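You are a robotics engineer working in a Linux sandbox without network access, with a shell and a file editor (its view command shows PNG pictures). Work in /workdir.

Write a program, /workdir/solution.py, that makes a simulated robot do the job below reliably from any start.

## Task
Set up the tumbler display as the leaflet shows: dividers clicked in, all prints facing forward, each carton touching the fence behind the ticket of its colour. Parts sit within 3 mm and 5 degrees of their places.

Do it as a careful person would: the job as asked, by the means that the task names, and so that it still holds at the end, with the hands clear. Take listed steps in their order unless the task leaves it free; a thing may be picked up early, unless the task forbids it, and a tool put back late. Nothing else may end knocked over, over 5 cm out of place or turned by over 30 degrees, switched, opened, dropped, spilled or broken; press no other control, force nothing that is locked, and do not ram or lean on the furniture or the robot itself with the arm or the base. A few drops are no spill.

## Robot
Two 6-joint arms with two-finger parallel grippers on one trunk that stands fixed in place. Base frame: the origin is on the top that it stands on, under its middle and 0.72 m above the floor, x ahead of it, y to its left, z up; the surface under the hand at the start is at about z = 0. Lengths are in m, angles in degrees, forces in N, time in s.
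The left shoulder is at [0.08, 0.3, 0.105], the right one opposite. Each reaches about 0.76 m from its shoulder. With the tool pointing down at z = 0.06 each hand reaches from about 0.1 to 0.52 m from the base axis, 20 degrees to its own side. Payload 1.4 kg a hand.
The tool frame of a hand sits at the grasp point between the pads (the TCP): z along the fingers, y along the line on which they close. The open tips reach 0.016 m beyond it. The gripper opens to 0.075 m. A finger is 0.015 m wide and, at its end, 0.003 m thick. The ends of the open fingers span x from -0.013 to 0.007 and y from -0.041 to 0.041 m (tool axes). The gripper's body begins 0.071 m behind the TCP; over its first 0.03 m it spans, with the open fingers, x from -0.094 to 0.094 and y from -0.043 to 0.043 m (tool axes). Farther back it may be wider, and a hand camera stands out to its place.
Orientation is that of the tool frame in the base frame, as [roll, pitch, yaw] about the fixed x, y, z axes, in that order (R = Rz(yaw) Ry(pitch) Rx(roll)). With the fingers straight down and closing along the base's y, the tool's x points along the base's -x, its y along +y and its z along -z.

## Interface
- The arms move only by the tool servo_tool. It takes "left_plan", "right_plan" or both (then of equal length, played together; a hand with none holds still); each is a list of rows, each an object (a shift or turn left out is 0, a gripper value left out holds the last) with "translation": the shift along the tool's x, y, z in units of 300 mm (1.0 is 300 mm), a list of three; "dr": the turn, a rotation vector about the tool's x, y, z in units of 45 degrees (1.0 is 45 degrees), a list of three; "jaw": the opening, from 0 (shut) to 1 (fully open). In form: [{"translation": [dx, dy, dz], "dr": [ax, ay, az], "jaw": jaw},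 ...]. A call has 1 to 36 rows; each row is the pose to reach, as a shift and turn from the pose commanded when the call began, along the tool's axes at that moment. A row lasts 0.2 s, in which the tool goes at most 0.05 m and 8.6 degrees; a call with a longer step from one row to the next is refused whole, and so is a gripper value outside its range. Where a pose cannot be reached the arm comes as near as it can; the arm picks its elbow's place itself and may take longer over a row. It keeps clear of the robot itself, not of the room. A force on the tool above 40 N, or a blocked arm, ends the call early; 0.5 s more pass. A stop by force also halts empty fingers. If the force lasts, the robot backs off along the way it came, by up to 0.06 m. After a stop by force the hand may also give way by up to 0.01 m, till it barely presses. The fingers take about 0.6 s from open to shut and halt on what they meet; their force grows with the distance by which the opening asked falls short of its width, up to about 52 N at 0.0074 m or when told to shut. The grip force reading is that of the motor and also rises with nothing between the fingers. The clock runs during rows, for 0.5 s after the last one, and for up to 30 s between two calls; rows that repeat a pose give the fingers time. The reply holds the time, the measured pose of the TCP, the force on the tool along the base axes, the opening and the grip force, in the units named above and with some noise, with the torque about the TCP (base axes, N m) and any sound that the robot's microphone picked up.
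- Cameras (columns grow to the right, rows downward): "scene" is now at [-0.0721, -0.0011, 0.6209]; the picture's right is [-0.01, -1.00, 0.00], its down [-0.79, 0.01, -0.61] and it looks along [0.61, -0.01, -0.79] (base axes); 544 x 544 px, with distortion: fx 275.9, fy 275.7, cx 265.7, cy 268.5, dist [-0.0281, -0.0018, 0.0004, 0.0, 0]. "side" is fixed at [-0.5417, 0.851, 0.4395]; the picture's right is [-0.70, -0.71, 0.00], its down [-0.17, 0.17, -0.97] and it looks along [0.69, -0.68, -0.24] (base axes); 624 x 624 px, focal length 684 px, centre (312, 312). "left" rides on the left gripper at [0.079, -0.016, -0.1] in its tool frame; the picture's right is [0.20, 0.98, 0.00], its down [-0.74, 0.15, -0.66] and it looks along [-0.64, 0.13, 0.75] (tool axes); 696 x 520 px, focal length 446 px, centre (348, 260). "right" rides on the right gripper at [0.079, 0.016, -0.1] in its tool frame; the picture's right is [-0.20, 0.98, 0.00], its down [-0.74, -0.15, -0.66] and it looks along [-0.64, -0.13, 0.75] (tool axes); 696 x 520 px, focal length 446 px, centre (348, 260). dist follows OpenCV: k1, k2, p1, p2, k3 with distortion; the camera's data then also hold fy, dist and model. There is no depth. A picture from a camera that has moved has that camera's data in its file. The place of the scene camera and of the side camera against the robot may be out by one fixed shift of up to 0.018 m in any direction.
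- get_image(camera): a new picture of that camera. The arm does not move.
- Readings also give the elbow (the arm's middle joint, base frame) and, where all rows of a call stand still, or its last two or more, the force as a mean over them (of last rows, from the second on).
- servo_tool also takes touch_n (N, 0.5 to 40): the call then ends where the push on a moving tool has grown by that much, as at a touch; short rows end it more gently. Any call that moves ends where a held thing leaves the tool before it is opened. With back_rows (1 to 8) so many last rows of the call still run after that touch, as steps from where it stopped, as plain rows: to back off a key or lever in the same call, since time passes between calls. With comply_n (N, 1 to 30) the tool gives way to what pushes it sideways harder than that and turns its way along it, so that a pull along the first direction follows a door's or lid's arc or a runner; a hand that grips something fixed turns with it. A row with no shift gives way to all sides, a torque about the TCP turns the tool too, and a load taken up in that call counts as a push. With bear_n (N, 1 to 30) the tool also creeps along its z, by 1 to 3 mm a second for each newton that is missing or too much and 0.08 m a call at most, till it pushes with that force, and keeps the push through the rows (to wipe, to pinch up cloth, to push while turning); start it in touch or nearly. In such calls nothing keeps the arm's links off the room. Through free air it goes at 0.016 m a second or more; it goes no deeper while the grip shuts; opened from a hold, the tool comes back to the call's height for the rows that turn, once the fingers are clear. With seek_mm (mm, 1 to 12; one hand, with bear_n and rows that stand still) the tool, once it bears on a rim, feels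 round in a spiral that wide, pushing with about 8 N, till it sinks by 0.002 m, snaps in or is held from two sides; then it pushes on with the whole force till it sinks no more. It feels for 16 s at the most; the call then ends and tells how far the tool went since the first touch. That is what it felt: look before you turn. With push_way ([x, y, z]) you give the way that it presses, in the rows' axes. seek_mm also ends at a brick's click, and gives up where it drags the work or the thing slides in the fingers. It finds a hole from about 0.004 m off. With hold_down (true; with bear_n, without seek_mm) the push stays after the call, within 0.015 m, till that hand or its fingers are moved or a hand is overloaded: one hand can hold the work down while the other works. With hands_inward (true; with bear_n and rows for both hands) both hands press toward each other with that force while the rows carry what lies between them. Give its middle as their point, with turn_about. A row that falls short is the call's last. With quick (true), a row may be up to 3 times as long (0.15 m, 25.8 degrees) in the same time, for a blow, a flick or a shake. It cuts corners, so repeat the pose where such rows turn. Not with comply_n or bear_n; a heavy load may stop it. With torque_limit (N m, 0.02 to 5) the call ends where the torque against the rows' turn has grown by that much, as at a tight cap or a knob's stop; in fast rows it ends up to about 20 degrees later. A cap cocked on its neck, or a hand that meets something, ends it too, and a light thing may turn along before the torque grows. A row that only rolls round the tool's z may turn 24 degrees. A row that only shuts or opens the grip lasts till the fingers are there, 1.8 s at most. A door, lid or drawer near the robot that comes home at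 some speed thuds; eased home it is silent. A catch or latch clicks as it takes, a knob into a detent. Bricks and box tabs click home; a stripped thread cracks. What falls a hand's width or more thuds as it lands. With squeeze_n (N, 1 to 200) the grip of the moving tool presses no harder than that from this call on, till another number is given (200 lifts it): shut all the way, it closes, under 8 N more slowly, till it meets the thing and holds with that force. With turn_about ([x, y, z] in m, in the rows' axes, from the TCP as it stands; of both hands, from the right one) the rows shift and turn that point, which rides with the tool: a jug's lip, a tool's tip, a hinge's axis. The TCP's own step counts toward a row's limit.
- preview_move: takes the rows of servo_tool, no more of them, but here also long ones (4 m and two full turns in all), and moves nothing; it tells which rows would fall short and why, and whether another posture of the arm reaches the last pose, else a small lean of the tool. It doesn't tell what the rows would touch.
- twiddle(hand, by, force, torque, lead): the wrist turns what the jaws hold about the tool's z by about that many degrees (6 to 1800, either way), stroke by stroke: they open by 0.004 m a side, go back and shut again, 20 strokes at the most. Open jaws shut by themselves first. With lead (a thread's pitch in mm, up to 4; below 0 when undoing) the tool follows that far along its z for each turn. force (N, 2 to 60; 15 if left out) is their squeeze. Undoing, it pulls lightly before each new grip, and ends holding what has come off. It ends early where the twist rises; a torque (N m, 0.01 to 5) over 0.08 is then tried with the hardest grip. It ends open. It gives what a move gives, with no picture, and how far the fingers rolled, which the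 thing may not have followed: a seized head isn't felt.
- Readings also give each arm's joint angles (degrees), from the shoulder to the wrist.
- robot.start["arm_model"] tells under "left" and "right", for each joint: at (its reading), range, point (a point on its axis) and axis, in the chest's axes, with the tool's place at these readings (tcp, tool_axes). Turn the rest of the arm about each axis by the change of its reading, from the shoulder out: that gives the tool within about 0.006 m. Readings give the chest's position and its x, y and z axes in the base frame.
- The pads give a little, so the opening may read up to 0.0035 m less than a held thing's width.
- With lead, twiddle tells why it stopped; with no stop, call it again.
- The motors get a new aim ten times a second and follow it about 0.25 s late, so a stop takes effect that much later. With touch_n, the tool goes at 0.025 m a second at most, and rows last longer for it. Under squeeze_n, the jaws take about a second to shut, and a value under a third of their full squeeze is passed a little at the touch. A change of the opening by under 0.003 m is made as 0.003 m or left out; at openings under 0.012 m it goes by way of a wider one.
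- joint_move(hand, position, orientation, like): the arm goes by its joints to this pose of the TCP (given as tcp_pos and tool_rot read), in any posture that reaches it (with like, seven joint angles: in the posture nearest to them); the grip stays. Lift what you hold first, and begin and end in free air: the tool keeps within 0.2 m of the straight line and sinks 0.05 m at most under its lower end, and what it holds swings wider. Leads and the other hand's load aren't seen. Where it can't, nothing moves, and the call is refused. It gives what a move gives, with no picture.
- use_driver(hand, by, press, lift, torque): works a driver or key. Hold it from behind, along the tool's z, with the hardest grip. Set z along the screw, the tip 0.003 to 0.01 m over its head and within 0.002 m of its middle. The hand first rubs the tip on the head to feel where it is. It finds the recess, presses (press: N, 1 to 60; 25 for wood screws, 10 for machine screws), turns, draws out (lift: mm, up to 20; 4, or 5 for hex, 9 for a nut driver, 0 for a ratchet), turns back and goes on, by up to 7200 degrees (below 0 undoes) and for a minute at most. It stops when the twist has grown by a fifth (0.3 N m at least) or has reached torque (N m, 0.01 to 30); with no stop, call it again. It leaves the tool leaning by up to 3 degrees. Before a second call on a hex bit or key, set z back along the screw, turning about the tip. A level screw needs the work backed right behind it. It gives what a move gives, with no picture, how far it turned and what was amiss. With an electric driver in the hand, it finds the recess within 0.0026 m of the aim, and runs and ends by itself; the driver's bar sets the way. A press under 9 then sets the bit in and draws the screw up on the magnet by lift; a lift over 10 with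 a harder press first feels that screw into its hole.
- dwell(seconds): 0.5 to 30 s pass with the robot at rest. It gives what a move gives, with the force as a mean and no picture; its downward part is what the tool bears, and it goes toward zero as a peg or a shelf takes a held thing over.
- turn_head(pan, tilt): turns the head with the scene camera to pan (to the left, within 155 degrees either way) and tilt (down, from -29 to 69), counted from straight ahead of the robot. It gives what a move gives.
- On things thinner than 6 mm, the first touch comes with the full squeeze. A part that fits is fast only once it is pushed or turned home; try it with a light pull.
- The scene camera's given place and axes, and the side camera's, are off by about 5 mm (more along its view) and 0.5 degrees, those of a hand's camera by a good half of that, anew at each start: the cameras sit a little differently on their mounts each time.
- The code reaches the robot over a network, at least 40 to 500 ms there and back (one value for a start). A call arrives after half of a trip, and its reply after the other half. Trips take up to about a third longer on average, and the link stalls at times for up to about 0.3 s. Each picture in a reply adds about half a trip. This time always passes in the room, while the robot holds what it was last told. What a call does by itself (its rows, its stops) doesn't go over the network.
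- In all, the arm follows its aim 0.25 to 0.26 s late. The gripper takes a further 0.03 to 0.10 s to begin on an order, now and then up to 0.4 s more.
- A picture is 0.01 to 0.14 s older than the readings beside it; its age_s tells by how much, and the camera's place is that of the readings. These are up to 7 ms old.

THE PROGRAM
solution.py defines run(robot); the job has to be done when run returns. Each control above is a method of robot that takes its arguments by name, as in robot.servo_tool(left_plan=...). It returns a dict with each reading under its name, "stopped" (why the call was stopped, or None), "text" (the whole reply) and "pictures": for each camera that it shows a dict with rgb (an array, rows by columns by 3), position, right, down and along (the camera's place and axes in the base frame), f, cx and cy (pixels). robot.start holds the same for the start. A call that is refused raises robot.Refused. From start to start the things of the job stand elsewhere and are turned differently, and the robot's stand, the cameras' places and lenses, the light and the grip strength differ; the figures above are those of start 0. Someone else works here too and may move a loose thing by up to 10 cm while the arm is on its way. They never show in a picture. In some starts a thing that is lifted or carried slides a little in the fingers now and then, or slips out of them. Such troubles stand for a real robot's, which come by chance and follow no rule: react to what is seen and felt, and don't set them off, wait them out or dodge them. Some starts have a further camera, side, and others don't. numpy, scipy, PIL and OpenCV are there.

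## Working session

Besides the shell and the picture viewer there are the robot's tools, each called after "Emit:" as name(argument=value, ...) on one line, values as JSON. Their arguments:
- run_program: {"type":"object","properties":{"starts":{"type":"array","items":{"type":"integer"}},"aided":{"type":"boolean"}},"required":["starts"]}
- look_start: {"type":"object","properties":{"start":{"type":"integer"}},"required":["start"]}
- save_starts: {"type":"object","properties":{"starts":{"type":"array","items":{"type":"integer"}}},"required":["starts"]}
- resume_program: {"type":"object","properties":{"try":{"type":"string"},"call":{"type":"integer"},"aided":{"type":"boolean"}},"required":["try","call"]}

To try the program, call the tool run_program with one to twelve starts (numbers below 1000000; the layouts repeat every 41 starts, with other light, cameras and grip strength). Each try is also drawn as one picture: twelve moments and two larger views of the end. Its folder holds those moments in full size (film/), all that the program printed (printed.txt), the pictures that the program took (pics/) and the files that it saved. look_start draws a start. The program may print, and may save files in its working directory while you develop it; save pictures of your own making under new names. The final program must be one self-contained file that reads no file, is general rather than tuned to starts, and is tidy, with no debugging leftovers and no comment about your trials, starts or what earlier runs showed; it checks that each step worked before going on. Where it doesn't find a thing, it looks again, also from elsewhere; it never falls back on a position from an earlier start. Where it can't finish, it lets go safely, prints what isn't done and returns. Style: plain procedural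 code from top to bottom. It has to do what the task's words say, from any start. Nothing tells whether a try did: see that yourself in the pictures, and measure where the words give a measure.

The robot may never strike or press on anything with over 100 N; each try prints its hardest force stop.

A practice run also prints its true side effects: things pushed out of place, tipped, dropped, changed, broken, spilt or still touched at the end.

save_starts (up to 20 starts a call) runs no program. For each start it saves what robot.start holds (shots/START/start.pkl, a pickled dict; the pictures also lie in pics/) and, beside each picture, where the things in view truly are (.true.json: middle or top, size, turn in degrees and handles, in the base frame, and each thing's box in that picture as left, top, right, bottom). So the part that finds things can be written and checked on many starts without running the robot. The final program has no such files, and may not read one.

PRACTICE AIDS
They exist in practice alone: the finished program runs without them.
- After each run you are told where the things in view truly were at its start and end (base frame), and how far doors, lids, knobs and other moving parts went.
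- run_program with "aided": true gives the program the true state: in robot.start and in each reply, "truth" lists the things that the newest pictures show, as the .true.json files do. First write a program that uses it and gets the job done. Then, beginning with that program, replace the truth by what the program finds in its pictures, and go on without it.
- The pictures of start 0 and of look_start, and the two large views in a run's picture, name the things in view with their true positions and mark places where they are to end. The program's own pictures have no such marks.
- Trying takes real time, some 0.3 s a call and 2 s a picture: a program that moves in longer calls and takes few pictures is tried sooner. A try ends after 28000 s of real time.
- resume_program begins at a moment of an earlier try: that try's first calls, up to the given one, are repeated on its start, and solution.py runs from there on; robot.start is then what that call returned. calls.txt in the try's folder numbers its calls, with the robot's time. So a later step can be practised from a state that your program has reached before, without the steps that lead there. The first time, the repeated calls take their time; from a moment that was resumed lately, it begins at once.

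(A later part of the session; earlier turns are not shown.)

```bash
cd /workdir; cat src/i_cartons.py src/m_steps.py src/z_run.py
```

```text
# ---------------------------------------------------------------- the cartons


def free_places(name):
    """Poses for a carton on the bare table, clear of all else."""
    places = place(RANDOM.uniform(0.15, 0.48, 3000), RANDOM.uniform(-0.6, 0.6, 3000),
                   RANDOM.uniform(-np.pi, np.pi, 3000))
    places = places[gap(carry(places, spots([0], [0], (10, 120))), 0.04, obstacles(name)[1:]) > 0.035]
    view, round_it = take_view('scene'), carry(places, spots((-55, 0, 55), (-55, 0, 55), [1]))
    seen = visible(view, round_it.reshape(-1, 3)).reshape(-1, 9)
    bare = pixel(painted(view, ['table', 'wood']), project(view, carry(inv(pose_of(view['camera'])), round_it)))
    return places[(seen & ~bare).sum(1) < 2][:250]


def free_spot(name, goal):
    """A pose on the table to which a hand can bring a carton: one from which a hand can take it on to its goal,
    or without a goal, one that is out of the deck's way. Also gives the score of the worse of those grasps."""
    places = free_places(name)
    first = grasp_scores(name, pose_of(name)[None], places).max((0, 2))
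    second = first if goal is None else np.maximum(grasp_scores(name, places, goal[None]).max((0, 2)), -3)
    far = norm(places[:, :2, 3] - pose_of('deck')[:2, 3], axis=1)
    k = (first + second + (8 * np.minimum(far, 0.45) if goal is None else -far)).argmax()
    return places[k], min(first[k], second[k])


def on_a_side(name, places):
    """Poses for a part that lies at these places, on one side or another."""
    return places @ LYING[kind_of(name)] @ turn(2, np.arange(len(places)) * (90 if name in CARTONS else 180) * DEG)


def look_at_held(hand, name):
    """Looks how a part sits in the fingers, ever more widely. Tells by how much it has swung there."""
    before = THINGS[name]['at']
    for sizes in (IN_HAND, SWUNG, SWUNG):
        slid(name, sizes)
        if look([hand, 'scene'], name):
            break
    return norm(twist(inv(before) @ THINGS[name]['at'])[3:])


def set_down(hand, name, spot):
    """Puts a held carton on a spot of the table."""
    travel(hand, reach(hand, shift(z=0.04) @ spot @ inv(THINGS[name]['at'])))
    if look_at_held(hand, name) > 12 * DEG:
        raise Trouble(f'the {name} has swung in the fingers')
    if glide(hand, [shift(z=z) @ spot @ inv(THINGS[name]['at']) for z in (0.03, 0.004, -0.004)], 0.004):
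        raise Trouble(f'the hand met something with the {name}')
    DEV.say('  set', f(inv(spot) @ pose_of(name)), ARMS[hand]['force'])  #D
    glide(hand, [pose_of(hand)])
    set_thing(name, None, shift(*(pose_of(name) - spot)[:2, 3]) @ spot, (4, 4, 0.1, 0, 0, 3))
    let_go(hand, HANDLING['carton']['loose'])
    if not look([hand, 'scene'], name):
        lose(name)


def move_carton(name, spot):
    _, hand, grasp, _ = best_grasp(name, spot[None])
    DEV.say('TURN', name, hand, f(spot))  #D
    park(other(hand))
    take(hand, name, grasp)
    set_down(hand, name, spot)


def make_room(name, within, aside):
    """Moves the nearest carton that can be moved away from a thing, but for those set aside before.
    Tells whether there was one."""
    far = {carton: norm(pose_of(carton)[:2, 3] - pose_of(name)[:2, 3]) for carton in CARTONS}
    for carton in sorted(CARTONS, key=far.get):
        if THINGS[carton]['on'] is None and 0 < far[carton] < within and carton not in aside and not lies(carton):
            spot, score = free_spot(carton, None)
            if score > -1:
                aside.append(carton)
                move_carton(carton, spot)
                return True
    return False


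def stand_up(name):
    """Stands a fallen carton on its foot again. Where no grasp does that, it is first turned as it lies."""
    vote, aside = 0, []
    for hand in nearer_first(pose_of(name)[:3, 3]) * 2:
        if abs(vote) < 0.5 and inspect(name, [hand]):
            vote += read_ends(take_view(hand), name)
            DEV.say('  ends', name, vote)  #D
    if not vote:
        lose(name)
    if vote < 0:
        set_thing(name, None, upended(name), ON_TABLE, votes=np.zeros(4))
    for _ in range(5):
        spot, score = free_spot(name, None)
        if score > -0.2:
            return move_carton(name, spot)
        places = free_places(name)
        lying = on_a_side(name, places)
        scores = np.minimum(grasp_scores(name, pose_of(name)[None], lying).max((0, 2)),
                            grasp_scores(name, lying, places[::-1]).max((0, 2)))
        if score > -1 and (aside or scores.max() < score + 0.2):
            return move_carton(name, spot)
        if scores.max() > -1:
            aside.append(name)
            move_carton(name, lying[scores.argmax()])
        elif not make_room(name, 0.2, aside):
            break
    raise Trouble(f'no hand can stand the {name} up')


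def find_lane(hand, name):
    """Brings a held carton over its lane and lowers it between the dividers, one edge first."""
    pose_for = partial(entering, 'carton', 1, 1)
    approach(hand, tool_for(name, pose_for((0.011, 0.008, 0.075), lean=0)), 'place')
    eyes = observe(hand, name)
    measure(eyes, name)
    if THINGS[name]['votes'].argmax():
        raise Trouble(f'the {name} faces the wrong way')
    rim = 0.046
    for x in (-0.003, -0.006, 0, -0.009):
        glide(hand, [tool_for(name, pose_for((x, 0.008, z), lean=0)) for z in (0.062, 0.056)], 0.005)
        measure(eyes, name)
        settle(hand, tool_for(name, pose_for((x, 0.008, rim + 0.006), lean=0)), pose_of('place')[:3, 3] + (0, 0, 0.052))
        put(hand, name, [(pose_for((x, 0.008, rim + z), tilt, 0), (0, 0, 0)) for x, z, tilt in
                         ((x, 0.006, 1), (x, -0.0045, 1), (0.004, -0.0055, 1), (0.004, -0.007, 0), (0.001, -0.008, 0))])
        level = partial(pose_for, tilt=0, lean=0)
        at, rests = feel(hand, name, 0, level, np.array([0.001, 0.008, rim]), (0, 0, -1), -0.03, 2)
        if not rests:
            glide(hand, [tool_for(name, pose_for((0, 0.008, z), 0)) for z in (0.027, 0.007)], 0.005)
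            return eyes
        rim = np.clip(at[2], 0.039, 0.05)
    raise Trouble(f'the {name} does not find its lane')


def push_up(hand, name, x):
    """Feels for the deck under a held carton and then for the fence before it.
    One that is held by its sides would swing in the fingers, so it goes only just as far as the fence."""
    pose_for, at = partial(entering, 'carton', 0, 1, tilt=0), np.array([x, 0.008, 0.007])
    swings = abs(THINGS[name]['at'][1, 0]) > 0.5
    settle(hand, tool_for(name, pose_for(at)), pose_of('place')[:3, 3])
    at[2] = feel(hand, name, 0, pose_for, at, (0, 0, -1), 0.006, 1.4)[0][2] + 0.001
    at[1] = feel(hand, name, 0, pose_for, at, (0, -1, 0), 0.0018 if swings else 0.008, 2)[0][1]
    if swings:
        stages = [(0.001, 1, 0, 0.3), (0.002, 1, 0, 0.7)]
    else:
        stages = [(0.001, 1, 1, 0.5), (0.002, 0, 0.5, 1), (0.002, 0, 0, 1)]
    stages = [(pose_for(at - (0, 0, z), lean=lean), (0, -force, -down)) for z, lean, force, down in stages]
    put(hand, name, stages, step=0.002)
    DEV.say('  pushed', f(offset(name)))  #D
    DEV.check(name)  #D


def shelve(hand, name):
    """Stands a held carton in the middle of its lane and slides it up to the fence, foot first."""
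    eyes, x = observe(hand, name) if in_lane(name) else find_lane(hand, name), 0
    THINGS['fence']['nudges'] = 0
    if measure(eyes, name)[2] > 0.022:
        raise Trouble(f'the {name} does not go down in its lane')
    for _ in range(4):
        push_up(hand, name, x)
        miss = measure(eyes, name)[0]
        if abs(miss) < 0.001:
            break
        x = np.clip(x - 0.5 * miss, -0.0015, 0.0015)
    THINGS[name]['seatings'] = THINGS[name].get('seatings', 0) + 1
    release(hand, name, 0.0013 + 0.0005 * THINGS[name]['seatings'])


# ---------------------------------------------------------------- the steps


def held():
    """The hands that hold a part, each with that part."""
    return [(hand, name) for hand in HANDS for name in riders_of(hand)]


def ease_of_held(hand, name, places):
    """How easily a held part gets to each of these places with the grip that the hand has on it."""
    kind, grasp = THINGS[name]['kind'], (inv(THINGS[name]['at'])[None], 0, ARMS[hand]['away'][None])
    if pinched(name):
        return ease_to_pinch(hand, name, places @ grasp[0]) * has_room(name, places)
    tools = setting(kind, places[:, None], grasp)
    return ease(hand, tools, HANDLING[kind]['loose'], obstacles(), PRESS.get(kind))[:, 0]


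def set_in(hand, name, base, goal, depth):
    set_thing('place', base, goal, [0] * 6, depth=depth)
    THINGS[name].update(home=goal, nudges=0)
    park(other(hand))
    {'carton': shelve, 'ticket': insert_ticket}.get(THINGS[name]['kind'], insert)(hand, name)


def in_rack(hand, name):
    """The rack of a held plate, its place there and the depth of that slot; None if the hand can't bring it there."""
    for rack in [rack for rack, slots in RACKS.items() if name in slots]:
        places = RACKS[rack][name] @ turn(2, [0, np.pi])
        eases = ease_of_held(hand, name, pose_of(rack) @ places)
        if eases.max() > 0:
            return rack, places[eases.argmax()], SHAPES[rack]['blocks'][0][0][2] * MM - places[0, 2, 3]
    return None


def lay_down(hand, name):
    """Puts a held part on a free spot of the table; on its side, if it can't be stood there."""
    look_at_held(hand, name)
    places = free_places(name)
    if ease_of_held(hand, name, places).max() <= 0:
        places = np.concatenate([places, on_a_side(name, places)])
    set_down(hand, name, places[ease_of_held(hand, name, places).argmax()])


def put_back(hand, name):
    """Puts a held part back: a plate in its rack if the hand gets there, else on the table."""
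    DEV.say('PUT BACK', name)  #D
    if in_rack(hand, name):
        set_in(hand, name, *in_rack(hand, name))
    else:
        lay_down(hand, name)


def fetch(kind, x):
    """Takes a part for a step. A carton that no grasp brings straight to its place is turned on the table first."""
    goals, aside = homes(kind, x), []
    for turns in range(6):
        for name in parts_for(kind, x) * 3 * (kind == 'carton'):
            if not face_front(name):
                inspect(name, nearer_first(pose_of(name)[:3, 3]), FACE_ON)
                face_front(name)
        plans = {name: best_grasp(name, pose_of('deck') @ goals) for name in parts_for(kind, x)}
        name = max(plans, key=lambda name: plans[name][0] + 9 * (THINGS[name]['on'] == 'deck'))
        score, hand, chosen, _ = plans[name]
        if kind != 'carton' or in_lane(name) or score > 0.5 or turns == 5:
            break
        spot, better = free_spot(name, pose_of('deck') @ goals[0])
        if better > score + 0.2:
            move_carton(name, spot)
        elif score > -1 or not make_room(name, 0.16, aside):
            break
    DEV.say('PLAN', name, x, score, hand, f(GRASPS[kind][0][chosen]))  #D
    if score < -1:
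        raise Trouble(f'no hand can bring the {name} to its place')
    park(other(hand))
    take(hand, name, chosen)


def check_table():
    """Looks whether the loose things still stand where they were, and finds them again if they don't."""
    view = take_view('scene')
    for name in ['deck', 'leaflet stand'] + CARTONS:
        if name in THINGS and THINGS[name]['on'] is None and not locate(view, name):
            THINGS[name]['lost'] |= visible(view, carry(pose_of(name), marks_of(name, np.eye(4))[0][1])).mean() > 0.5
    survey()


def do_step(steps):
    """Does the first of these steps of the leaflet."""
    kind, x = steps[0]
    goals = homes(kind, x)
    check_table()
    for hand, name in held():
        if pinched(name):
            pass_on(hand, name)
    for name in filter(lies, parts_for(kind, x)):
        if kind in PINCHES and not held():
            pick_up(name, pose_of('deck') @ goals)
    for hand, name in held():
        if kind == 'carton':
            face_front(name)
        THINGS[name]['retries'] += 1
        awkward = THINGS[name]['retries'] > 2 or ease_of_held(hand, name, pose_of('deck') @ goals).max() <= 0
        if name not in parts_for(kind, x) or awkward and (name in CARTONS or in_rack(hand, name)):
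            put_back(hand, name)
    for name in parts_for(kind, x):
        if kind == 'ticket' and THINGS[name]['on'] == 'deck':
            straighten(name)
            return THINGS[name].update(done=steps[0])
    if not held():
        for name in filter(lies, CARTONS):
            stand_up(name)
        if kind == 'ticket' and len(riders_of('ticket rack')) == 3 and not read_tickets():
            for name in riders_of('ticket rack') + ['ticket rack']:
                del THINGS[name]
            raise Trouble('the tickets are not where they seemed to be')
        arrange(steps)
        fetch(kind, x)
    hand, name = held()[0]
    goal = goals[ease_of_held(hand, name, pose_of('deck') @ goals).argmax()]
    set_in(hand, name, 'deck', goal, HANDLING[kind]['depth'])
    THINGS[name].update(done=steps[0], home=goals[0])
    DEV.say('DONE', name, f(offset(name)))  #D


def review(*kinds):
    """Looks over the parts of these kinds, and stands upright what leans. Gives the steps to be done again."""
    check_table()
    for kind in kinds:
        names = [name for name, thing in THINGS.items() if thing['kind'] == kind and thing.get('done')]
        for name in names if kind in NUDGES else ():
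            straighten(name)
        wrong = [name for name in names if kind not in NUDGES and not check_seat(name)]
        DEV.say('REVIEW', kind, wrong)  #D
        if wrong:
            return [THINGS[name].pop('done') for name in wrong]
    return []


def get_clear(hand):
    """Takes a hand away from its work and parks it. It keeps what it holds, but for a carton in its lane."""
    arm = ARMS[hand]
    with suppress(*troubles()):
        for name in riders_of(hand):
            rise = 0.018 - pose_of(name)[2, 3] if in_lane(name) else max(0.005, 0.06 - pose_of(name)[2, 3])
            glide(hand, [shift(z=rise) @ pose_of(hand)])
            if in_lane(name):
                set_thing(name, 'deck', inv(pose_of('deck')) @ pose_of(name), (3, 5, 3, 3, 3, 3))
        if not riders_of(hand) and arm['away'] is not None:
            let_go(hand, min(OPENING, arm['width'] + 0.015))
    with suppress(*troubles()):
        park(hand)


def back_in_seat(name):
    """Looks whether a lost plate is in the slot where it last was. An empty slot has its edges, but not its paint."""
    (base, seat), fell, looks = THINGS[name]['seat'], THINGS[name]['at'], []
    for hand in nearer_first(pose_of(base)[:3, 3]) * 3:
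        if not riders_of(hand) and looks.count(False) < 2:
            park(other(hand))
            set_thing(name, base, seat, IN_SLOT)
            watching = watch(hand, name, base, facing=FACE_ON)
            set_thing(name, None, pose_of(name), ON_TABLE)
            if watching and look([hand], base):
                set_thing(name, base, seat, IN_SLOT)
                looks.append(shows_face(take_view(hand), name) and name in look([hand], name))
                DEV.say('  in seat', name, hand, looks)  #D
                if sum(looks) == 2:
                    return THINGS[name].update(lost=False)
    set_thing(name, None, fell, ON_TABLE)
    for hand in HANDS:
        park(hand)


def recover():
    """Gets the hands clear after something went wrong, and finds again what is lost."""
    WORLD['unknown'] = []
    for hand in sorted(HANDS, key=lambda hand: ARMS[hand]['away'] is not None):
        get_clear(hand)
    for _, name in held():
        THINGS[name]['lost'] = False
        slid(name, SLID)
    for name, thing in list(THINGS.items()):
        if thing.get('lost') and thing['on'] is None and thing.get('seat'):
            back_in_seat(name)
    check_table()
    for name in [name for name, thing in THINGS.items() if thing.get('lost') and name not in missing()]:
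        thing, hands = THINGS[name], nearer_first(pose_of(name)[:3, 3])
        doubt(name, (3, 1, 5, 5, 3, 1))
        thing['lost'] = not (inspect(name, hands) or inspect(name, hands[::-1]))
        if thing['lost'] and thing['on'] and thing['kind'] in TELLING and not thing.get('done'):
            set_thing(name, None, pose_of(name), ON_TABLE, seat=(thing['on'], thing['at']))
        if thing['lost'] and thing['on'] is None:
            lose(name)


def persist(action, *arguments):
    """Does something, and after trouble tries it again."""
    for attempt in range(8):
        try:
            if attempt:
                recover()
            return action(*arguments)
        except troubles() as trouble:
            print('Trouble:', trouble)
            last = trouble
    raise Trouble(last)

def set_up(steps):
    """Works off the steps. The display is looked over once the cartons are in, and again at the end."""
    for hand in HANDS:
        drive(hand, way_up(hand), 0.025, 7)
        calibrate(hand)
    persist(get_to_know)
    for _ in range(2 * len(STEPS)):
        persist(do_step, steps)
        if steps.pop(0)[0] == 'carton' and steps == STEPS[-3:]:
            steps[:0] = persist(review, 'carton', 'fence')
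        if not steps:
            steps[:0] = persist(review, 'carton', 'header', 'fence', 'ticket', 'carton')
        if not steps:
            return
    raise Trouble('parts keep coming out of place')


def run(robot):
    begin(robot)
    steps = list(STEPS)
    try:
        set_up(steps)
        print('The display is set up.')
    except troubles() as trouble:
        left = ', '.join(f'the {kind} at {x} mm' for kind, x in steps)
        print(f'Not done: {left or "the last check"} ({trouble}).')
    for action in (put_back, lay_down):
        with suppress(Trouble):
            persist(lambda: [action(hand, name) for hand, name in held()])
    for hand in HANDS:
        get_clear(hand)
```

```bash
cd /workdir; wc -l runs/055_start3009/out.txt; grep -n "Trouble\|DONE\|PLAN\|REVIEW\|NUDGE\|TURN\|PUT BACK\|stopped" runs/055_start3009/out.txt | cut -c1-200 | head -120
```

```text
2367 runs/055_start3009/out.txt
282:PLAN header 0 0.6767021614855224 right [0.0 0.0 160.0 | -161.4 0.0 79.6]
358:DONE header [-0.6 0.4 -1.0 | 0.9 0.1 0.1]
365:PLAN divider 2 -99 0.8565051020408163 left [0.0 0.0 34.3 | 0.0 142.5 0.0]
417:DONE divider 2 [-0.2 -0.1 0.7 | -0.5 0.2 0.2]
424:PLAN divider 1 -33 0.8526077097505669 left [-12.0 0.0 35.0 | 0.0 150.0 0.0]
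478:DONE divider 1 [-0.1 0.0 0.7 | -0.3 0.2 0.2]
485:PLAN divider 3 33 0.8168486948357826 left [0.0 0.0 35.0 | 0.0 150.0 0.0]
536:DONE divider 3 [0.1 -0.4 0.8 | -1.0 0.7 -0.0]
628:PLAN divider 4 99 0.5073129176972306 left [24.0 0.0 36.4 | -0.0 -165.0 -0.0]
676:DONE divider 4 [0.0 -0.5 0.9 | -1.3 0.2 0.1]
683:PLAN fence 0 0.7418093639318794 left [-66.0 0.0 33.2 | 0.0 172.5 0.0]
730:DONE fence [0.8 -0.0 1.5 | 1.2 0.0 0.0]
737:PLAN yellow carton -66 0.5447730074804336 right [0.0 0.0 92.0 | 0.0 180.0 0.0]
799:DONE yellow carton [-0.4 -0.1 0.0 | -0.2 0.1 -1.2]
805:PLAN pink carton 0 0.5232530471313227 right [0.0 0.0 92.0 | 0.0 180.0 0.0]
894:Trouble: the pink carton does not sit right
903:PLAN pink carton 0 1.0581632653061224 left [0.0 0.0 89.0 | -173.9 0.0 46.6]
959:DONE pink carton [2.2 -1.5 0.5 | -0.0 -0.1 -0.7]
964:PLAN blue carton 66 0.532578148878975 right [0.0 0.0 89.7 | 0.0 157.5 0.0]
1039:DONE blue carton [-1.1 1.1 0.5 | 0.3 0.0 -1.2]
1072:REVIEW carton []
1084:NUDGE fence left [37.0 -18.4 42.5 | -146.0 -5.4 18.3] 1.0
1135:REVIEW fence []
1283:PLAN ticket 2 -66 0.7209563633485288 right [0.0 0.0 36.2 | -0.0 -172.5 -0.0]
1294:  stopped: None ["right hand out of reach, approached as far as the arm can: row 3 (row 3: the arm would meet the robot's body; short by 0.004 m and 0.0 degrees)"]
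1296:Trouble: the hand met something on its way to the ticket 2
1306:PLAN ticket 2 -66 0.7362175466263353 right [0.0 0.0 37.0 | 0.0 180.0 0.0]
1316:  stopped: None ["right hand out of reach, approached as far as the arm can: row 3 (row 3: the arm would meet the robot's body; short by 0.003 m and 0.0 degrees)"]
1318:Trouble: the hand met something on its way to the ticket 2
1328:PLAN ticket 2 -66 0.7080105835270765 right [6.0 0.0 37.0 | 0.0 180.0 0.0]
1336:  stopped: None ["right hand out of reach, approached as far as the arm can: row 2 (row 2: the arm would meet the robot's body; short by 0.005 m and 0.0 degrees)"]
1338:Trouble: the hand met something on its way to the ticket 2
1348:PLAN ticket 2 -66 0.6712320735353196 right [6.0 0.0 36.2 | -0.0 -172.5 -0.0]
1467:DONE ticket 2 [-0.5 -0.1 1.1 | 2.7 -0.2 -0.1]
1471:PLAN ticket 1 0 0.9182207862672085 right [0.0 0.0 37.0 | 0.0 180.0 0.0]
1563:DONE ticket 1 [0.3 -0.0 0.9 | 3.3 0.2 0.1]
1567:PLAN ticket 3 66 -0.1073711387718096 right [24.0 0.0 35.0 | -0.0 -150.0 -0.0]
1705:DONE ticket 3 [-0.3 -0.3 2.0 | 3.7 -0.2 0.1]
1772:REVIEW carton ['pink carton', 'blue carton']
1776:PLAN pink carton 0 0.7933673469387754 left [0.0 0.0 102.8 | 0.0 135.0 0.0]
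1809:Trouble: the pink carton is not where it was
1826:PLAN pink carton 0 0.7933673469387754 left [0.0 0.0 102.8 | 0.0 135.0 0.0]
1860:Trouble: the pink carton is not where it was
1876:PLAN pink carton 0 0.7933673469387754 left [0.0 0.0 102.8 | 0.0 135.0 0.0]
1910:Trouble: the pink carton is not where it was
1926:PLAN pink carton 0 0.7933673469387754 left [0.0 0.0 102.8 | 0.0 135.0 0.0]
1960:Trouble: the pink carton is not where it was
1976:PLAN pink carton 0 0.7933673469387754 left [0.0 0.0 102.8 | 0.0 135.0 0.0]
2010:Trouble: the pink carton is not where it was
2027:PLAN pink carton 0 0.7933673469387754 left [0.0 0.0 102.8 | 0.0 135.0 0.0]
2061:Trouble: the pink carton is not where it was
2077:PLAN pink carton 0 0.7785156507372799 left [0.0 0.0 102.8 | 0.0 135.0 0.0]
2112:Trouble: the pink carton is not where it was
2128:PLAN pink carton 0 0.7933673469387754 left [0.0 0.0 102.8 | 0.0 135.0 0.0]
2162:Trouble: the pink carton is not where it was
2165:PUT BACK pink carton
2178:Trouble: the pink carton has swung in the fingers
2182:PUT BACK pink carton
2193:Trouble: the pink carton has swung in the fingers
2197:PUT BACK pink carton
2210:Trouble: the pink carton has swung in the fingers
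2214:PUT BACK pink carton
2225:Trouble: the pink carton has swung in the fingers
2229:PUT BACK pink carton
2247:Trouble: the pink carton is not where it was
```

```bash
cd /workdir; cat src/j_deck.py src/l_survey.py
```

```text
# ---------------------------------------------------------------- turning the deck to where the arms can work on it


def deck_ease(decks, steps, boxes=None):
    """For each of the steps to come and each pose of the deck: how easy the hardest step up to that one would be.
    With boxes (and one pose) the arms' room is checked too."""
    built = [box(np.eye(4), *part) for part in SHAPES['deck']['blocks']]
    built += [box(homes(kind, x)[0], SIZE[kind]) for kind, x in STEPS if (kind, x) not in steps]
    least = np.ones((len(steps) + 1, len(decks)))
    for k, (kind, x) in enumerate(steps):
        how, alive = HANDLING[kind], np.flatnonzero(least[k] > 0)
        best = np.zeros(len(alive))
        display = [(to_box @ inv(decks[0]), half) for to_box, half in built if boxes]
        gone = [name for step in steps[:k] if step[0] != kind for name in parts_for(*step)]
        takes = [[ease_to_take(hand, kind, pose_of(name), obstacles(name, *gone, *on_deck()) + display)
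                  for hand in HANDS] for name in parts_for(kind, x)]
        takes = np.sort(takes, 0)[-1 - sum(step[0] == kind == 'divider' for step in steps[:k])]
        if kind == 'carton' or set(parts_for(kind, x)) & set(on_deck()):
            takes[:] = max(0.3, takes.max())
        for hand, take in zip(HANDS, takes) if len(alive) else ():
            body = hand_balls(hand, how['loose'])[FINGERS:]
            for home in homes(kind, x):
                tools = setting(kind, home)
                limit = np.minimum(take, gap(carry(tools, body[:, :3]), body[:, 3], built).min(0) / 0.015)
                limit = np.minimum(limit, 1.2 - 0.7 * GRASPS[kind][1])
                for some in np.array_split(np.flatnonzero(limit > 0), 8):
                    poses = decks[alive, None] @ tools[:, None, some]
                    eases = ease(hand, poses, how['loose'], boxes and boxes + display, boxes and PRESS.get(kind))
                    best = np.maximum(best, np.minimum(eases, limit[some]).max(1, initial=0))
        least[k + 1] = 0
        least[k + 1, alive] = np.minimum(least[k, alive], best)
        built.append(box(homes(kind, x)[0], SIZE[kind]))
    return least[1:]


def worth_of(eases):
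    """How good a pose of the deck is: from 0 to 1, by how many steps in a row are easy there."""
    eases = np.sqrt(np.minimum(2 * eases, 1))
    return (eases[0] + eases.mean(0) + eases[-1]) / 3


def on_deck():
    return ['deck'] + riders_of('deck')


def deck_steps(A, B):
    """How far poses of the deck are from each other, in steps of 20 mm or 10 degrees."""
    D = inv(A) @ B
    return np.hypot(norm(D[..., :2, 3], axis=-1) / 0.02, np.arctan2(D[..., 1, 0], D[..., 0, 0]) / (10 * DEG))


def deck_way(steps, now):
    """Poses that lead the deck, past all that stands round it, to a place that is worth clearly more for these
    steps than now; and that place's worth."""
    here, boxes = pose_of('deck'), obstacles(*on_deck())
    x, y, yaw = np.mgrid[-10:11, -10:11, -18:19]
    decks = place(here[0, 3] + x * 0.02, here[1, 3] + y * 0.02, yaw_of(here) + yaw * 10 * DEG)
    rim = shape(ring(0, 0, *SIZE['deck'][:2], 10), [], 15)['points']
    room = gap(carry(decks, rim), 0, boxes[1:] + [box(shift(*MOUNT[hand][:2]), (100, 210, 100)) for hand in HANDS])
    in_reach = np.abs(decks[..., 0, 3] - 0.31) < max(0.13, abs(here[0, 3] - 0.31) + 0.01)
    free = in_reach & (room > min(0.008, room[10, 10, 18] - 0.003))
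    toll = np.where(free, 100 * np.maximum(0, 0.03 - room), np.inf)
    for T in WORLD['stuck']:
        toll += 8 * (deck_steps(decks, T) < 1.2)
    strides = norm(np.mgrid[-1:2, -1:2, -1:2], axis=0)
    cost = np.where(x * x + y * y + yaw * yaw, np.inf, 0)
    for _ in range(40):
        cost = np.minimum(cost, grey_erosion(cost, structure=-strides, mode='constant', cval=np.inf) + toll)
    cells = np.argwhere(np.isfinite(cost) & (room > 0.015) & ((x + y + yaw) % 3 == 0))
    worth = worth_of(deck_ease(decks[tuple(cells.T)], steps))
    bonus = 3 * np.minimum(room - 0.04, 0)[tuple(cells.T)] - 0.004 * cost[tuple(cells.T)]
    best, cost = (now + 0.03 if now > 0.1 else -1, [], now), np.pad(cost, 1, constant_values=np.inf)
    for _ in range(30 if len(cells) else 0):
        k = np.where(worth > 0, worth + bonus, -np.inf).argmax()
        if worth[k] <= 0 or worth[k] + bonus[k] < best[0] + 0.03:
            break
        exact, way, cell = worth_of(deck_ease(decks[tuple(cells[k])][None], steps, boxes))[0], [], cells[k]
        while cost[tuple(cell + 1)] > 0:
            way.insert(0, decks[tuple(cell)])
            around = cost[tuple(slice(i, i + 3) for i in cell)] + np.where(strides, strides, np.inf)
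            cell = cell + np.unravel_index(around.argmin(), around.shape) - 1
        if exact > now + 0.03 and exact + bonus[k] > best[0]:
            grips = grips_for(way)
            exact *= grips < 5
            if exact and exact + bonus[k] - 0.02 * grips > best[0]:
                best = exact + bonus[k] - 0.02 * grips, way, exact
                DEV.say('   candidate', f(way[-1]), g([worth[k], exact, bonus[k], grips], 2))  #D
        near = np.abs(cells - cells[k]).max(1) <= 2
        worth[near] = np.minimum(worth[near], exact + 0.1)
        worth[k] = 0
    return best[1:]


def deck_grasp(way):
    """The hand, the handle (the deck's ridge, or the header once that is in it) and the grasp that bring the deck
    farthest along these poses, and over how many of them."""
    handle = 'header' if THINGS['header']['on'] == 'deck' else 'deck'
    here, grasps, best = pose_of('deck'), inv(pose_of('deck')) @ pose_of(handle) @ GRASPS[handle][0], (0, None, None, 0)
    lead = np.clip(wrap(yaw_of(way[-1]) - yaw_of(here)), -25 * DEG, 25 * DEG)
    tools = np.array(way)[:, None] @ grasps
    ahead = shift(*tools[..., :3, 3].T).swapaxes(0, 1)
    ahead = ahead @ turn(2, lead) @ inv(ahead) @ tools
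    for hand in HANDS:
        start = ease(hand, taking(handle, pose_of(handle))[:2], HANDLING[handle]['opening'], obstacles(handle))
        along = ease(hand, np.stack([tools, ahead]), 0.02, obstacles(*on_deck()))
        along = np.minimum.accumulate(np.minimum(start, along))
        score = np.sqrt(np.clip(along, 0, 0.5)).sum(0) * (1 - 0.3 * GRASPS[handle][1] - 2 * grasps[:, 2, 3])
        if score.max() > best[0]:
            best = (score.max(), hand, score.argmax(), (along[:, score.argmax()] > 0).sum())
    return best[1], handle, best[2], best[3]


def grips_for(way):
    """How many grips it takes to bring the deck along these poses; 5 stands for too many."""
    here, grips = THINGS['deck']['at'], 0
    while way and grips < 5:
        count = deck_grasp(way)[3]
        THINGS['deck']['at'], way, grips = way[count - 1], way[count:], grips + 1 if count else 5
    THINGS['deck']['at'] = here
    return grips


def drag_deck(way):
    """Slides the deck along these poses, as far as one grip allows. The grip gives, so the hand has to lead;
    it bears down on the header to keep that in its slot. Gives the poses that are left."""
    hand, handle, chosen, count = deck_grasp(way)
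    if not count:
        return []
    DEV.say('DRAG', hand, handle, f(GRASPS[handle][0][chosen]), count, 'of', len(way), f(pose_of('deck')), f(way[-1]))  #D
    park(other(hand))
    close_on(hand, handle, chosen, (RIDGE[0] if handle == 'deck' else SIZE[handle])[1] * MM)
    start = pose_of('deck')
    aim, grasp, spent = pose_of(hand), inv(start) @ pose_of(hand), 0
    for _ in range(count + 6):
        here, before = pose_of('deck'), pose_of(hand)
        sizes = deck_steps(here, np.array(way[:count]))
        k = min(sizes.argmin() + (2 if sizes.min() < 1 else 1), count - 1)
        miss = twist(inv(here) @ way[k]) * (1, 1, 0, 0, 0, 1) * min(0.9, 2 / sizes[k])
        lag = twist(inv(here @ grasp) @ here @ nudge(miss) @ inv(here) @ aim)
        excess = max(1, norm(lag[:3]) / 0.09, norm(lag[3:]) / (60 * DEG))
        goal, spent = here @ grasp @ nudge(lag / excess), spent + (excess > 1)
        if sizes[-1] < 0.4 or spent > 2 or slack(ik(hand, goal)) < 0:
            break
        down = [push((0, 0, -5 * (handle == 'header')), shift(*pose_of(hand)[:3, 3]))] * 2
        stop = glide(hand, [aim, goal], 0.008 if norm(lag[:3]) < 0.04 else 0.004, down)
        aim, moved = pose_of(hand) if stop else goal, twist(inv(here) @ pose_of(hand) @ inv(before) @ here)
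        displace('deck', moved * (0.8, 0.8, 0, 0, 0, 0.7), (10, 10, 0, 0, 0, 6))
        found = look(['scene', hand], 'deck')
        DEV.say('  drag', k, f(inv(way[k]) @ pose_of('deck')), 'lag', f(lag), 'grip', f(inv(pose_of('deck') @ grasp) @ pose_of(hand)), ARMS[hand]['width'], ARMS[hand]['force'])  #D
        if stop or not found or not EMPTY < ARMS[hand]['width'] < 0.03:
            break
    if ARMS[hand]['width'] > EMPTY:
        glide(hand, [aim, pose_of('deck') @ grasp], 0.008, np.zeros((2, 6)))
    let_go(hand, HANDLING[handle]['opening'])
    doubt('deck', (5, 5, 0, 0, 0, 3))
    look(['scene', hand], 'deck')
    sizes = deck_steps(pose_of('deck'), np.array(way))
    if deck_steps(start, pose_of('deck')) < 0.4:
        WORLD['stuck'].append(way[k])
        return []
    return way[sizes.argmin() + (sizes.min() < 0.8):]


def ease_as_it_stands(steps):
    return deck_ease(pose_of('deck')[None], steps, obstacles(*on_deck()))


def arrange(steps):
    """Brings the deck to where the next steps are easy; cartons that hem it in are set aside first."""
    aside = []
    for attempt in range(7):
        eases = ease_as_it_stands(steps)
        now = worth_of(eases)[0]
        DEV.say('  deck ease', g(eases, 2), now)  #D
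        if now > 0.8 or (eases[0, 0] > 0.25 and (steps != STEPS or attempt > 1)):
            return
        way, worth = deck_way(steps, now)
        if worth < 0.45 and make_room('deck', 0.3, aside):
            continue
        if not way:
            return
        for _ in range(5):
            way = drag_deck(way)
            if len(way) < 2 or worth_of(ease_as_it_stands(steps))[0] > worth - 0.05:
                break

# ---------------------------------------------------------------- looking round

CARTONS = [colour + ' carton' for colour in LANES]
# What stands on the table, with its height.
STANDING = {'header rack': 0.2, 'leaflet stand': 0.27, 'deck': 0.04, 'divider rack': 0.07,
            **dict.fromkeys(CARTONS, 0.13), 'ticket rack': 0.05}


def begin(robot):
    """Sets up what is known of the robot itself."""
    WORLD['robot'] = robot
    for hand in HANDS:
        ARMS[hand] = dict(bias=np.zeros(6), slot=new_slot(), lead=np.zeros(6), trim=np.zeros(6), heard='', away=None,
                          K=make_view(robot.start['pictures'][hand])['K'])
        WORLD['errors'][ARMS[hand]['slot'], ARMS[hand]['slot']] = np.diag(JOINT_ERRORS ** 2)
        set_thing(hand + ' base', None, shift(*MOUNT[hand]), [0] * 6)
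        set_thing(hand + ' camera', hand, camera_mount(hand), (3, 3, 3, 0.3, 0.3, 0.3))
        set_thing(hand + ' fingers', hand, np.eye(4), [0] * 6, shape=finger_shape(hand, OPENING))
    set_thing('mast', None, np.eye(4), (9, 9, 9, 0, 0, 0))
    set_thing('head', 'mast', make_view(robot.start['pictures']['scene'])['T'], [0] * 6)
    set_thing('scene camera', 'head', np.eye(4), (3, 3, 5, 0.5, 0.5, 0.5))
    read(robot.start)
    for arm in ARMS.values():
        arm['aim'] = arm['seen'] = arm['q']


def way_up(hand):
    """A way to the parking place that needs no knowledge of the room: the fingertips rise straight up first."""
    start = pose_of(hand)
    heights, tilts = np.meshgrid(np.linspace(0, 0.24 - start[2, 3], 30), np.arange(60) * DEG, indexing='ij')
    q = ik(hand, shift(z=heights) @ start @ turn(1, -tilts))
    way = q[np.arange(30), (np.minimum(slack(q), 3) - tilts).argmax(1)]
    way = np.vstack([true_angles(hand), way[slack(way) > 0]])
    return np.vstack([way, np.linspace(way[-1], PARKED[hand], 60)[1:]])


def calibrate(hand):
    """Finds where a hand's camera sits from how it sees the fingers."""
    view = take_view(hand)
    locate({**view, 'free': view['bare']}, hand + ' fingers')


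def missing():
    names = [*STANDING, *(name for name, thing in THINGS.items() if thing['kind'] in TELLING)]
    return [name for name in names if name not in THINGS or THINGS[name].get('lost') and THINGS[name]['on'] is None]


def find(view, name, least=0.35):
    """Looks for a thing anywhere on the table, or round where it was; a rack comes with its parts.
    A carton that was lost may have fallen over; a plate lies on the table, on a rack or where it was laid.
    Tells whether it was found with at least this rating."""
    known, kind = name in THINGS, kind_of(name)
    area = (pose_of(name)[:2, 3], 0.25 + 0.2 * len(THINGS[name].get('decoys', []))) if known else ((0.3, 0), 0.75)
    rests, sizes = [np.eye(4)] + [LYING['carton']] * (known and name in CARTONS), (50, 50, 0.1, 0.02, 0.02, 10)
    if kind in TELLING:
        rests = shift(z=[0, 0.021] + [pose_of(name)[2, 3]] * int(pose_of(name)[2, 3] > 0.1)) @ LYING[kind]
        rests = [*rests, *rests @ turn(2, np.pi)] if kind == 'ticket' else rests
        sizes = (50, 50, 10, 7, 7, 10)
    rating, T = max((search(view, name, rest, *area) for rest in rests), key=lambda pair: pair[0])
    if rating < least:
        return False
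    set_thing(name, None, T, sizes, kind=kind, shape=SHAPES[kind])
    if name in CARTONS:
        THINGS[name].update(colour=name.split()[0], votes=np.zeros(4))
    for part, at in {} if known else RACKS.get(name, {}).items():
        set_thing(part, name, at, IN_SLOT, kind=part.split()[0], shape=SHAPES[part.split()[0]])
        if 'ticket' in part:
            THINGS[part].update(votes=np.zeros(4), paints=np.zeros(3))
    THINGS[name]['lost'] = not locate(view, name, False)
    for part in [name] + riders_of(name):
        if 'votes' in THINGS[part]:
            read_print(view, part)
    return not THINGS[name]['lost']


def nearer_first(point):
    return sorted(HANDS, key=lambda hand: norm(point[:2] - BASE[hand][:2]))


def survey():
    """Finds what is missing: with the head, which turns if need be, and where that can't see, with a free hand."""
    robot, (pan, tilt) = WORLD['robot'], WORLD['robot'].start['head pan, tilt']
    for swing in (0, 30, -30):
        if missing():
            if swing:
                robot.turn_head(pan=pan + swing, tilt=tilt)
            view = take_view('scene')
            for name in missing():
                find(view, name)
            if swing:
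                robot.turn_head(pan=pan, tilt=tilt)
    table, view = spots(range(75, 600, 25), range(-650, 651, 25), [20]), None
    table = table[np.min([norm(table - BASE[hand], axis=1) for hand in HANDS], 0) < 0.55]
    table = table[gap(table[:, None], 0, obstacles(*missing())[1:]) > 0]
    need = np.where(gap(table[:, None], 0, boxes_of(set(missing()) & set(THINGS))) < 0.1, 8.0, 1.0)
    for _ in range(12):
        if set(missing()) <= {'leaflet stand'}:
            break
        need[visible(view or take_view('scene'), table)] *= 0.25
        around = norm(table[:, None] - table, axis=2) < 0.08
        k = (around @ need).argmax()
        need[around[k]] *= 0.4
        set_thing('spot', None, shift(*table[k, :2]), [0] * 6, shape=SHAPES['spot'])
        WORLD['unknown'] = [box(shift(0.65), (1000, 2000, max(STANDING.get(name, 0.04) for name in missing()) / MM))]
        for hand in nearer_first(table[k]):
            if not riders_of(hand) and watch(hand, 'spot'):
                view = take_view(hand)
                for name in sorted(set(STANDING) & set(THINGS), key=lambda name: name in missing()):
                    if THINGS[name]['on'] is None and locate(view, name):
                        THINGS[name]['lost'] = False
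                for name in missing():
                    find(view, name)
                park(hand)
                break
        WORLD['unknown'] = []
    if 'leaflet stand' in THINGS:
        THINGS['leaflet stand']['lost'] = False
    for name in set(missing()) - {'leaflet stand'}:
        raise Trouble(f'the {name} is nowhere to be seen')


def inspect(name, hands, facing=ANYHOW):
    """Takes a close look at a thing with the first of these hands that can. Tells whether it was seen."""
    for hand in hands:
        if not riders_of(hand):
            base = THINGS[name]['on']
            if base in HANDS:
                base = None
            else:
                park(other(hand))
            if watch(hand, name, *[base] * bool(base), facing=facing):
                parts = [part for part in riders_of(base or name) if 'votes' in THINGS[part] and part != name]
                return name in look([hand], *[base] * bool(base), name, *parts)
    return False


def read_tickets():
    """Looks at the tickets in their rack for their colours and their fronts. Tells whether the colours are clear."""
    tickets = list(RACKS['ticket rack'])
    for name in riders_of('ticket rack') * 2:
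        if THINGS[name]['votes'].max() < 0.25 or THINGS[name]['paints'].max() < 0.5:
            inspect(name, nearer_first(pose_of(name)[:3, 3]), FACE_ON)
    usual = np.sign(sum(THINGS[name]['votes'] for name in tickets))
    paints = np.array([THINGS[name]['paints'] for name in tickets])
    colours = linear_sum_assignment(-paints)[1]
    for name, colour in zip(tickets, colours):
        THINGS[name].update(colour=list(LANES)[colour], votes=THINGS[name]['votes'] + 0.2 * usual)
        face_front(name)
        DEV.say('  ticket', name, THINGS[name]['colour'], g(THINGS[name]['paints']), g(THINGS[name]['votes'], 2))  #D
    return np.median(paints[range(3), colours]) > 0.4


def get_to_know():
    """Looks closely at all things of the job, for their exact places, their colours and their fronts."""
    survey()
    for hand in HANDS:
        inspect('deck', [hand])
    for name in ('divider rack', 'header rack', 'ticket rack'):
        hands = nearer_first(pose_of(name)[:3, 3])
        if not inspect(name, hands, FACE_ON if name == 'ticket rack' else ANYHOW):
            inspect(name, hands[::-1])
    read_tickets()
```

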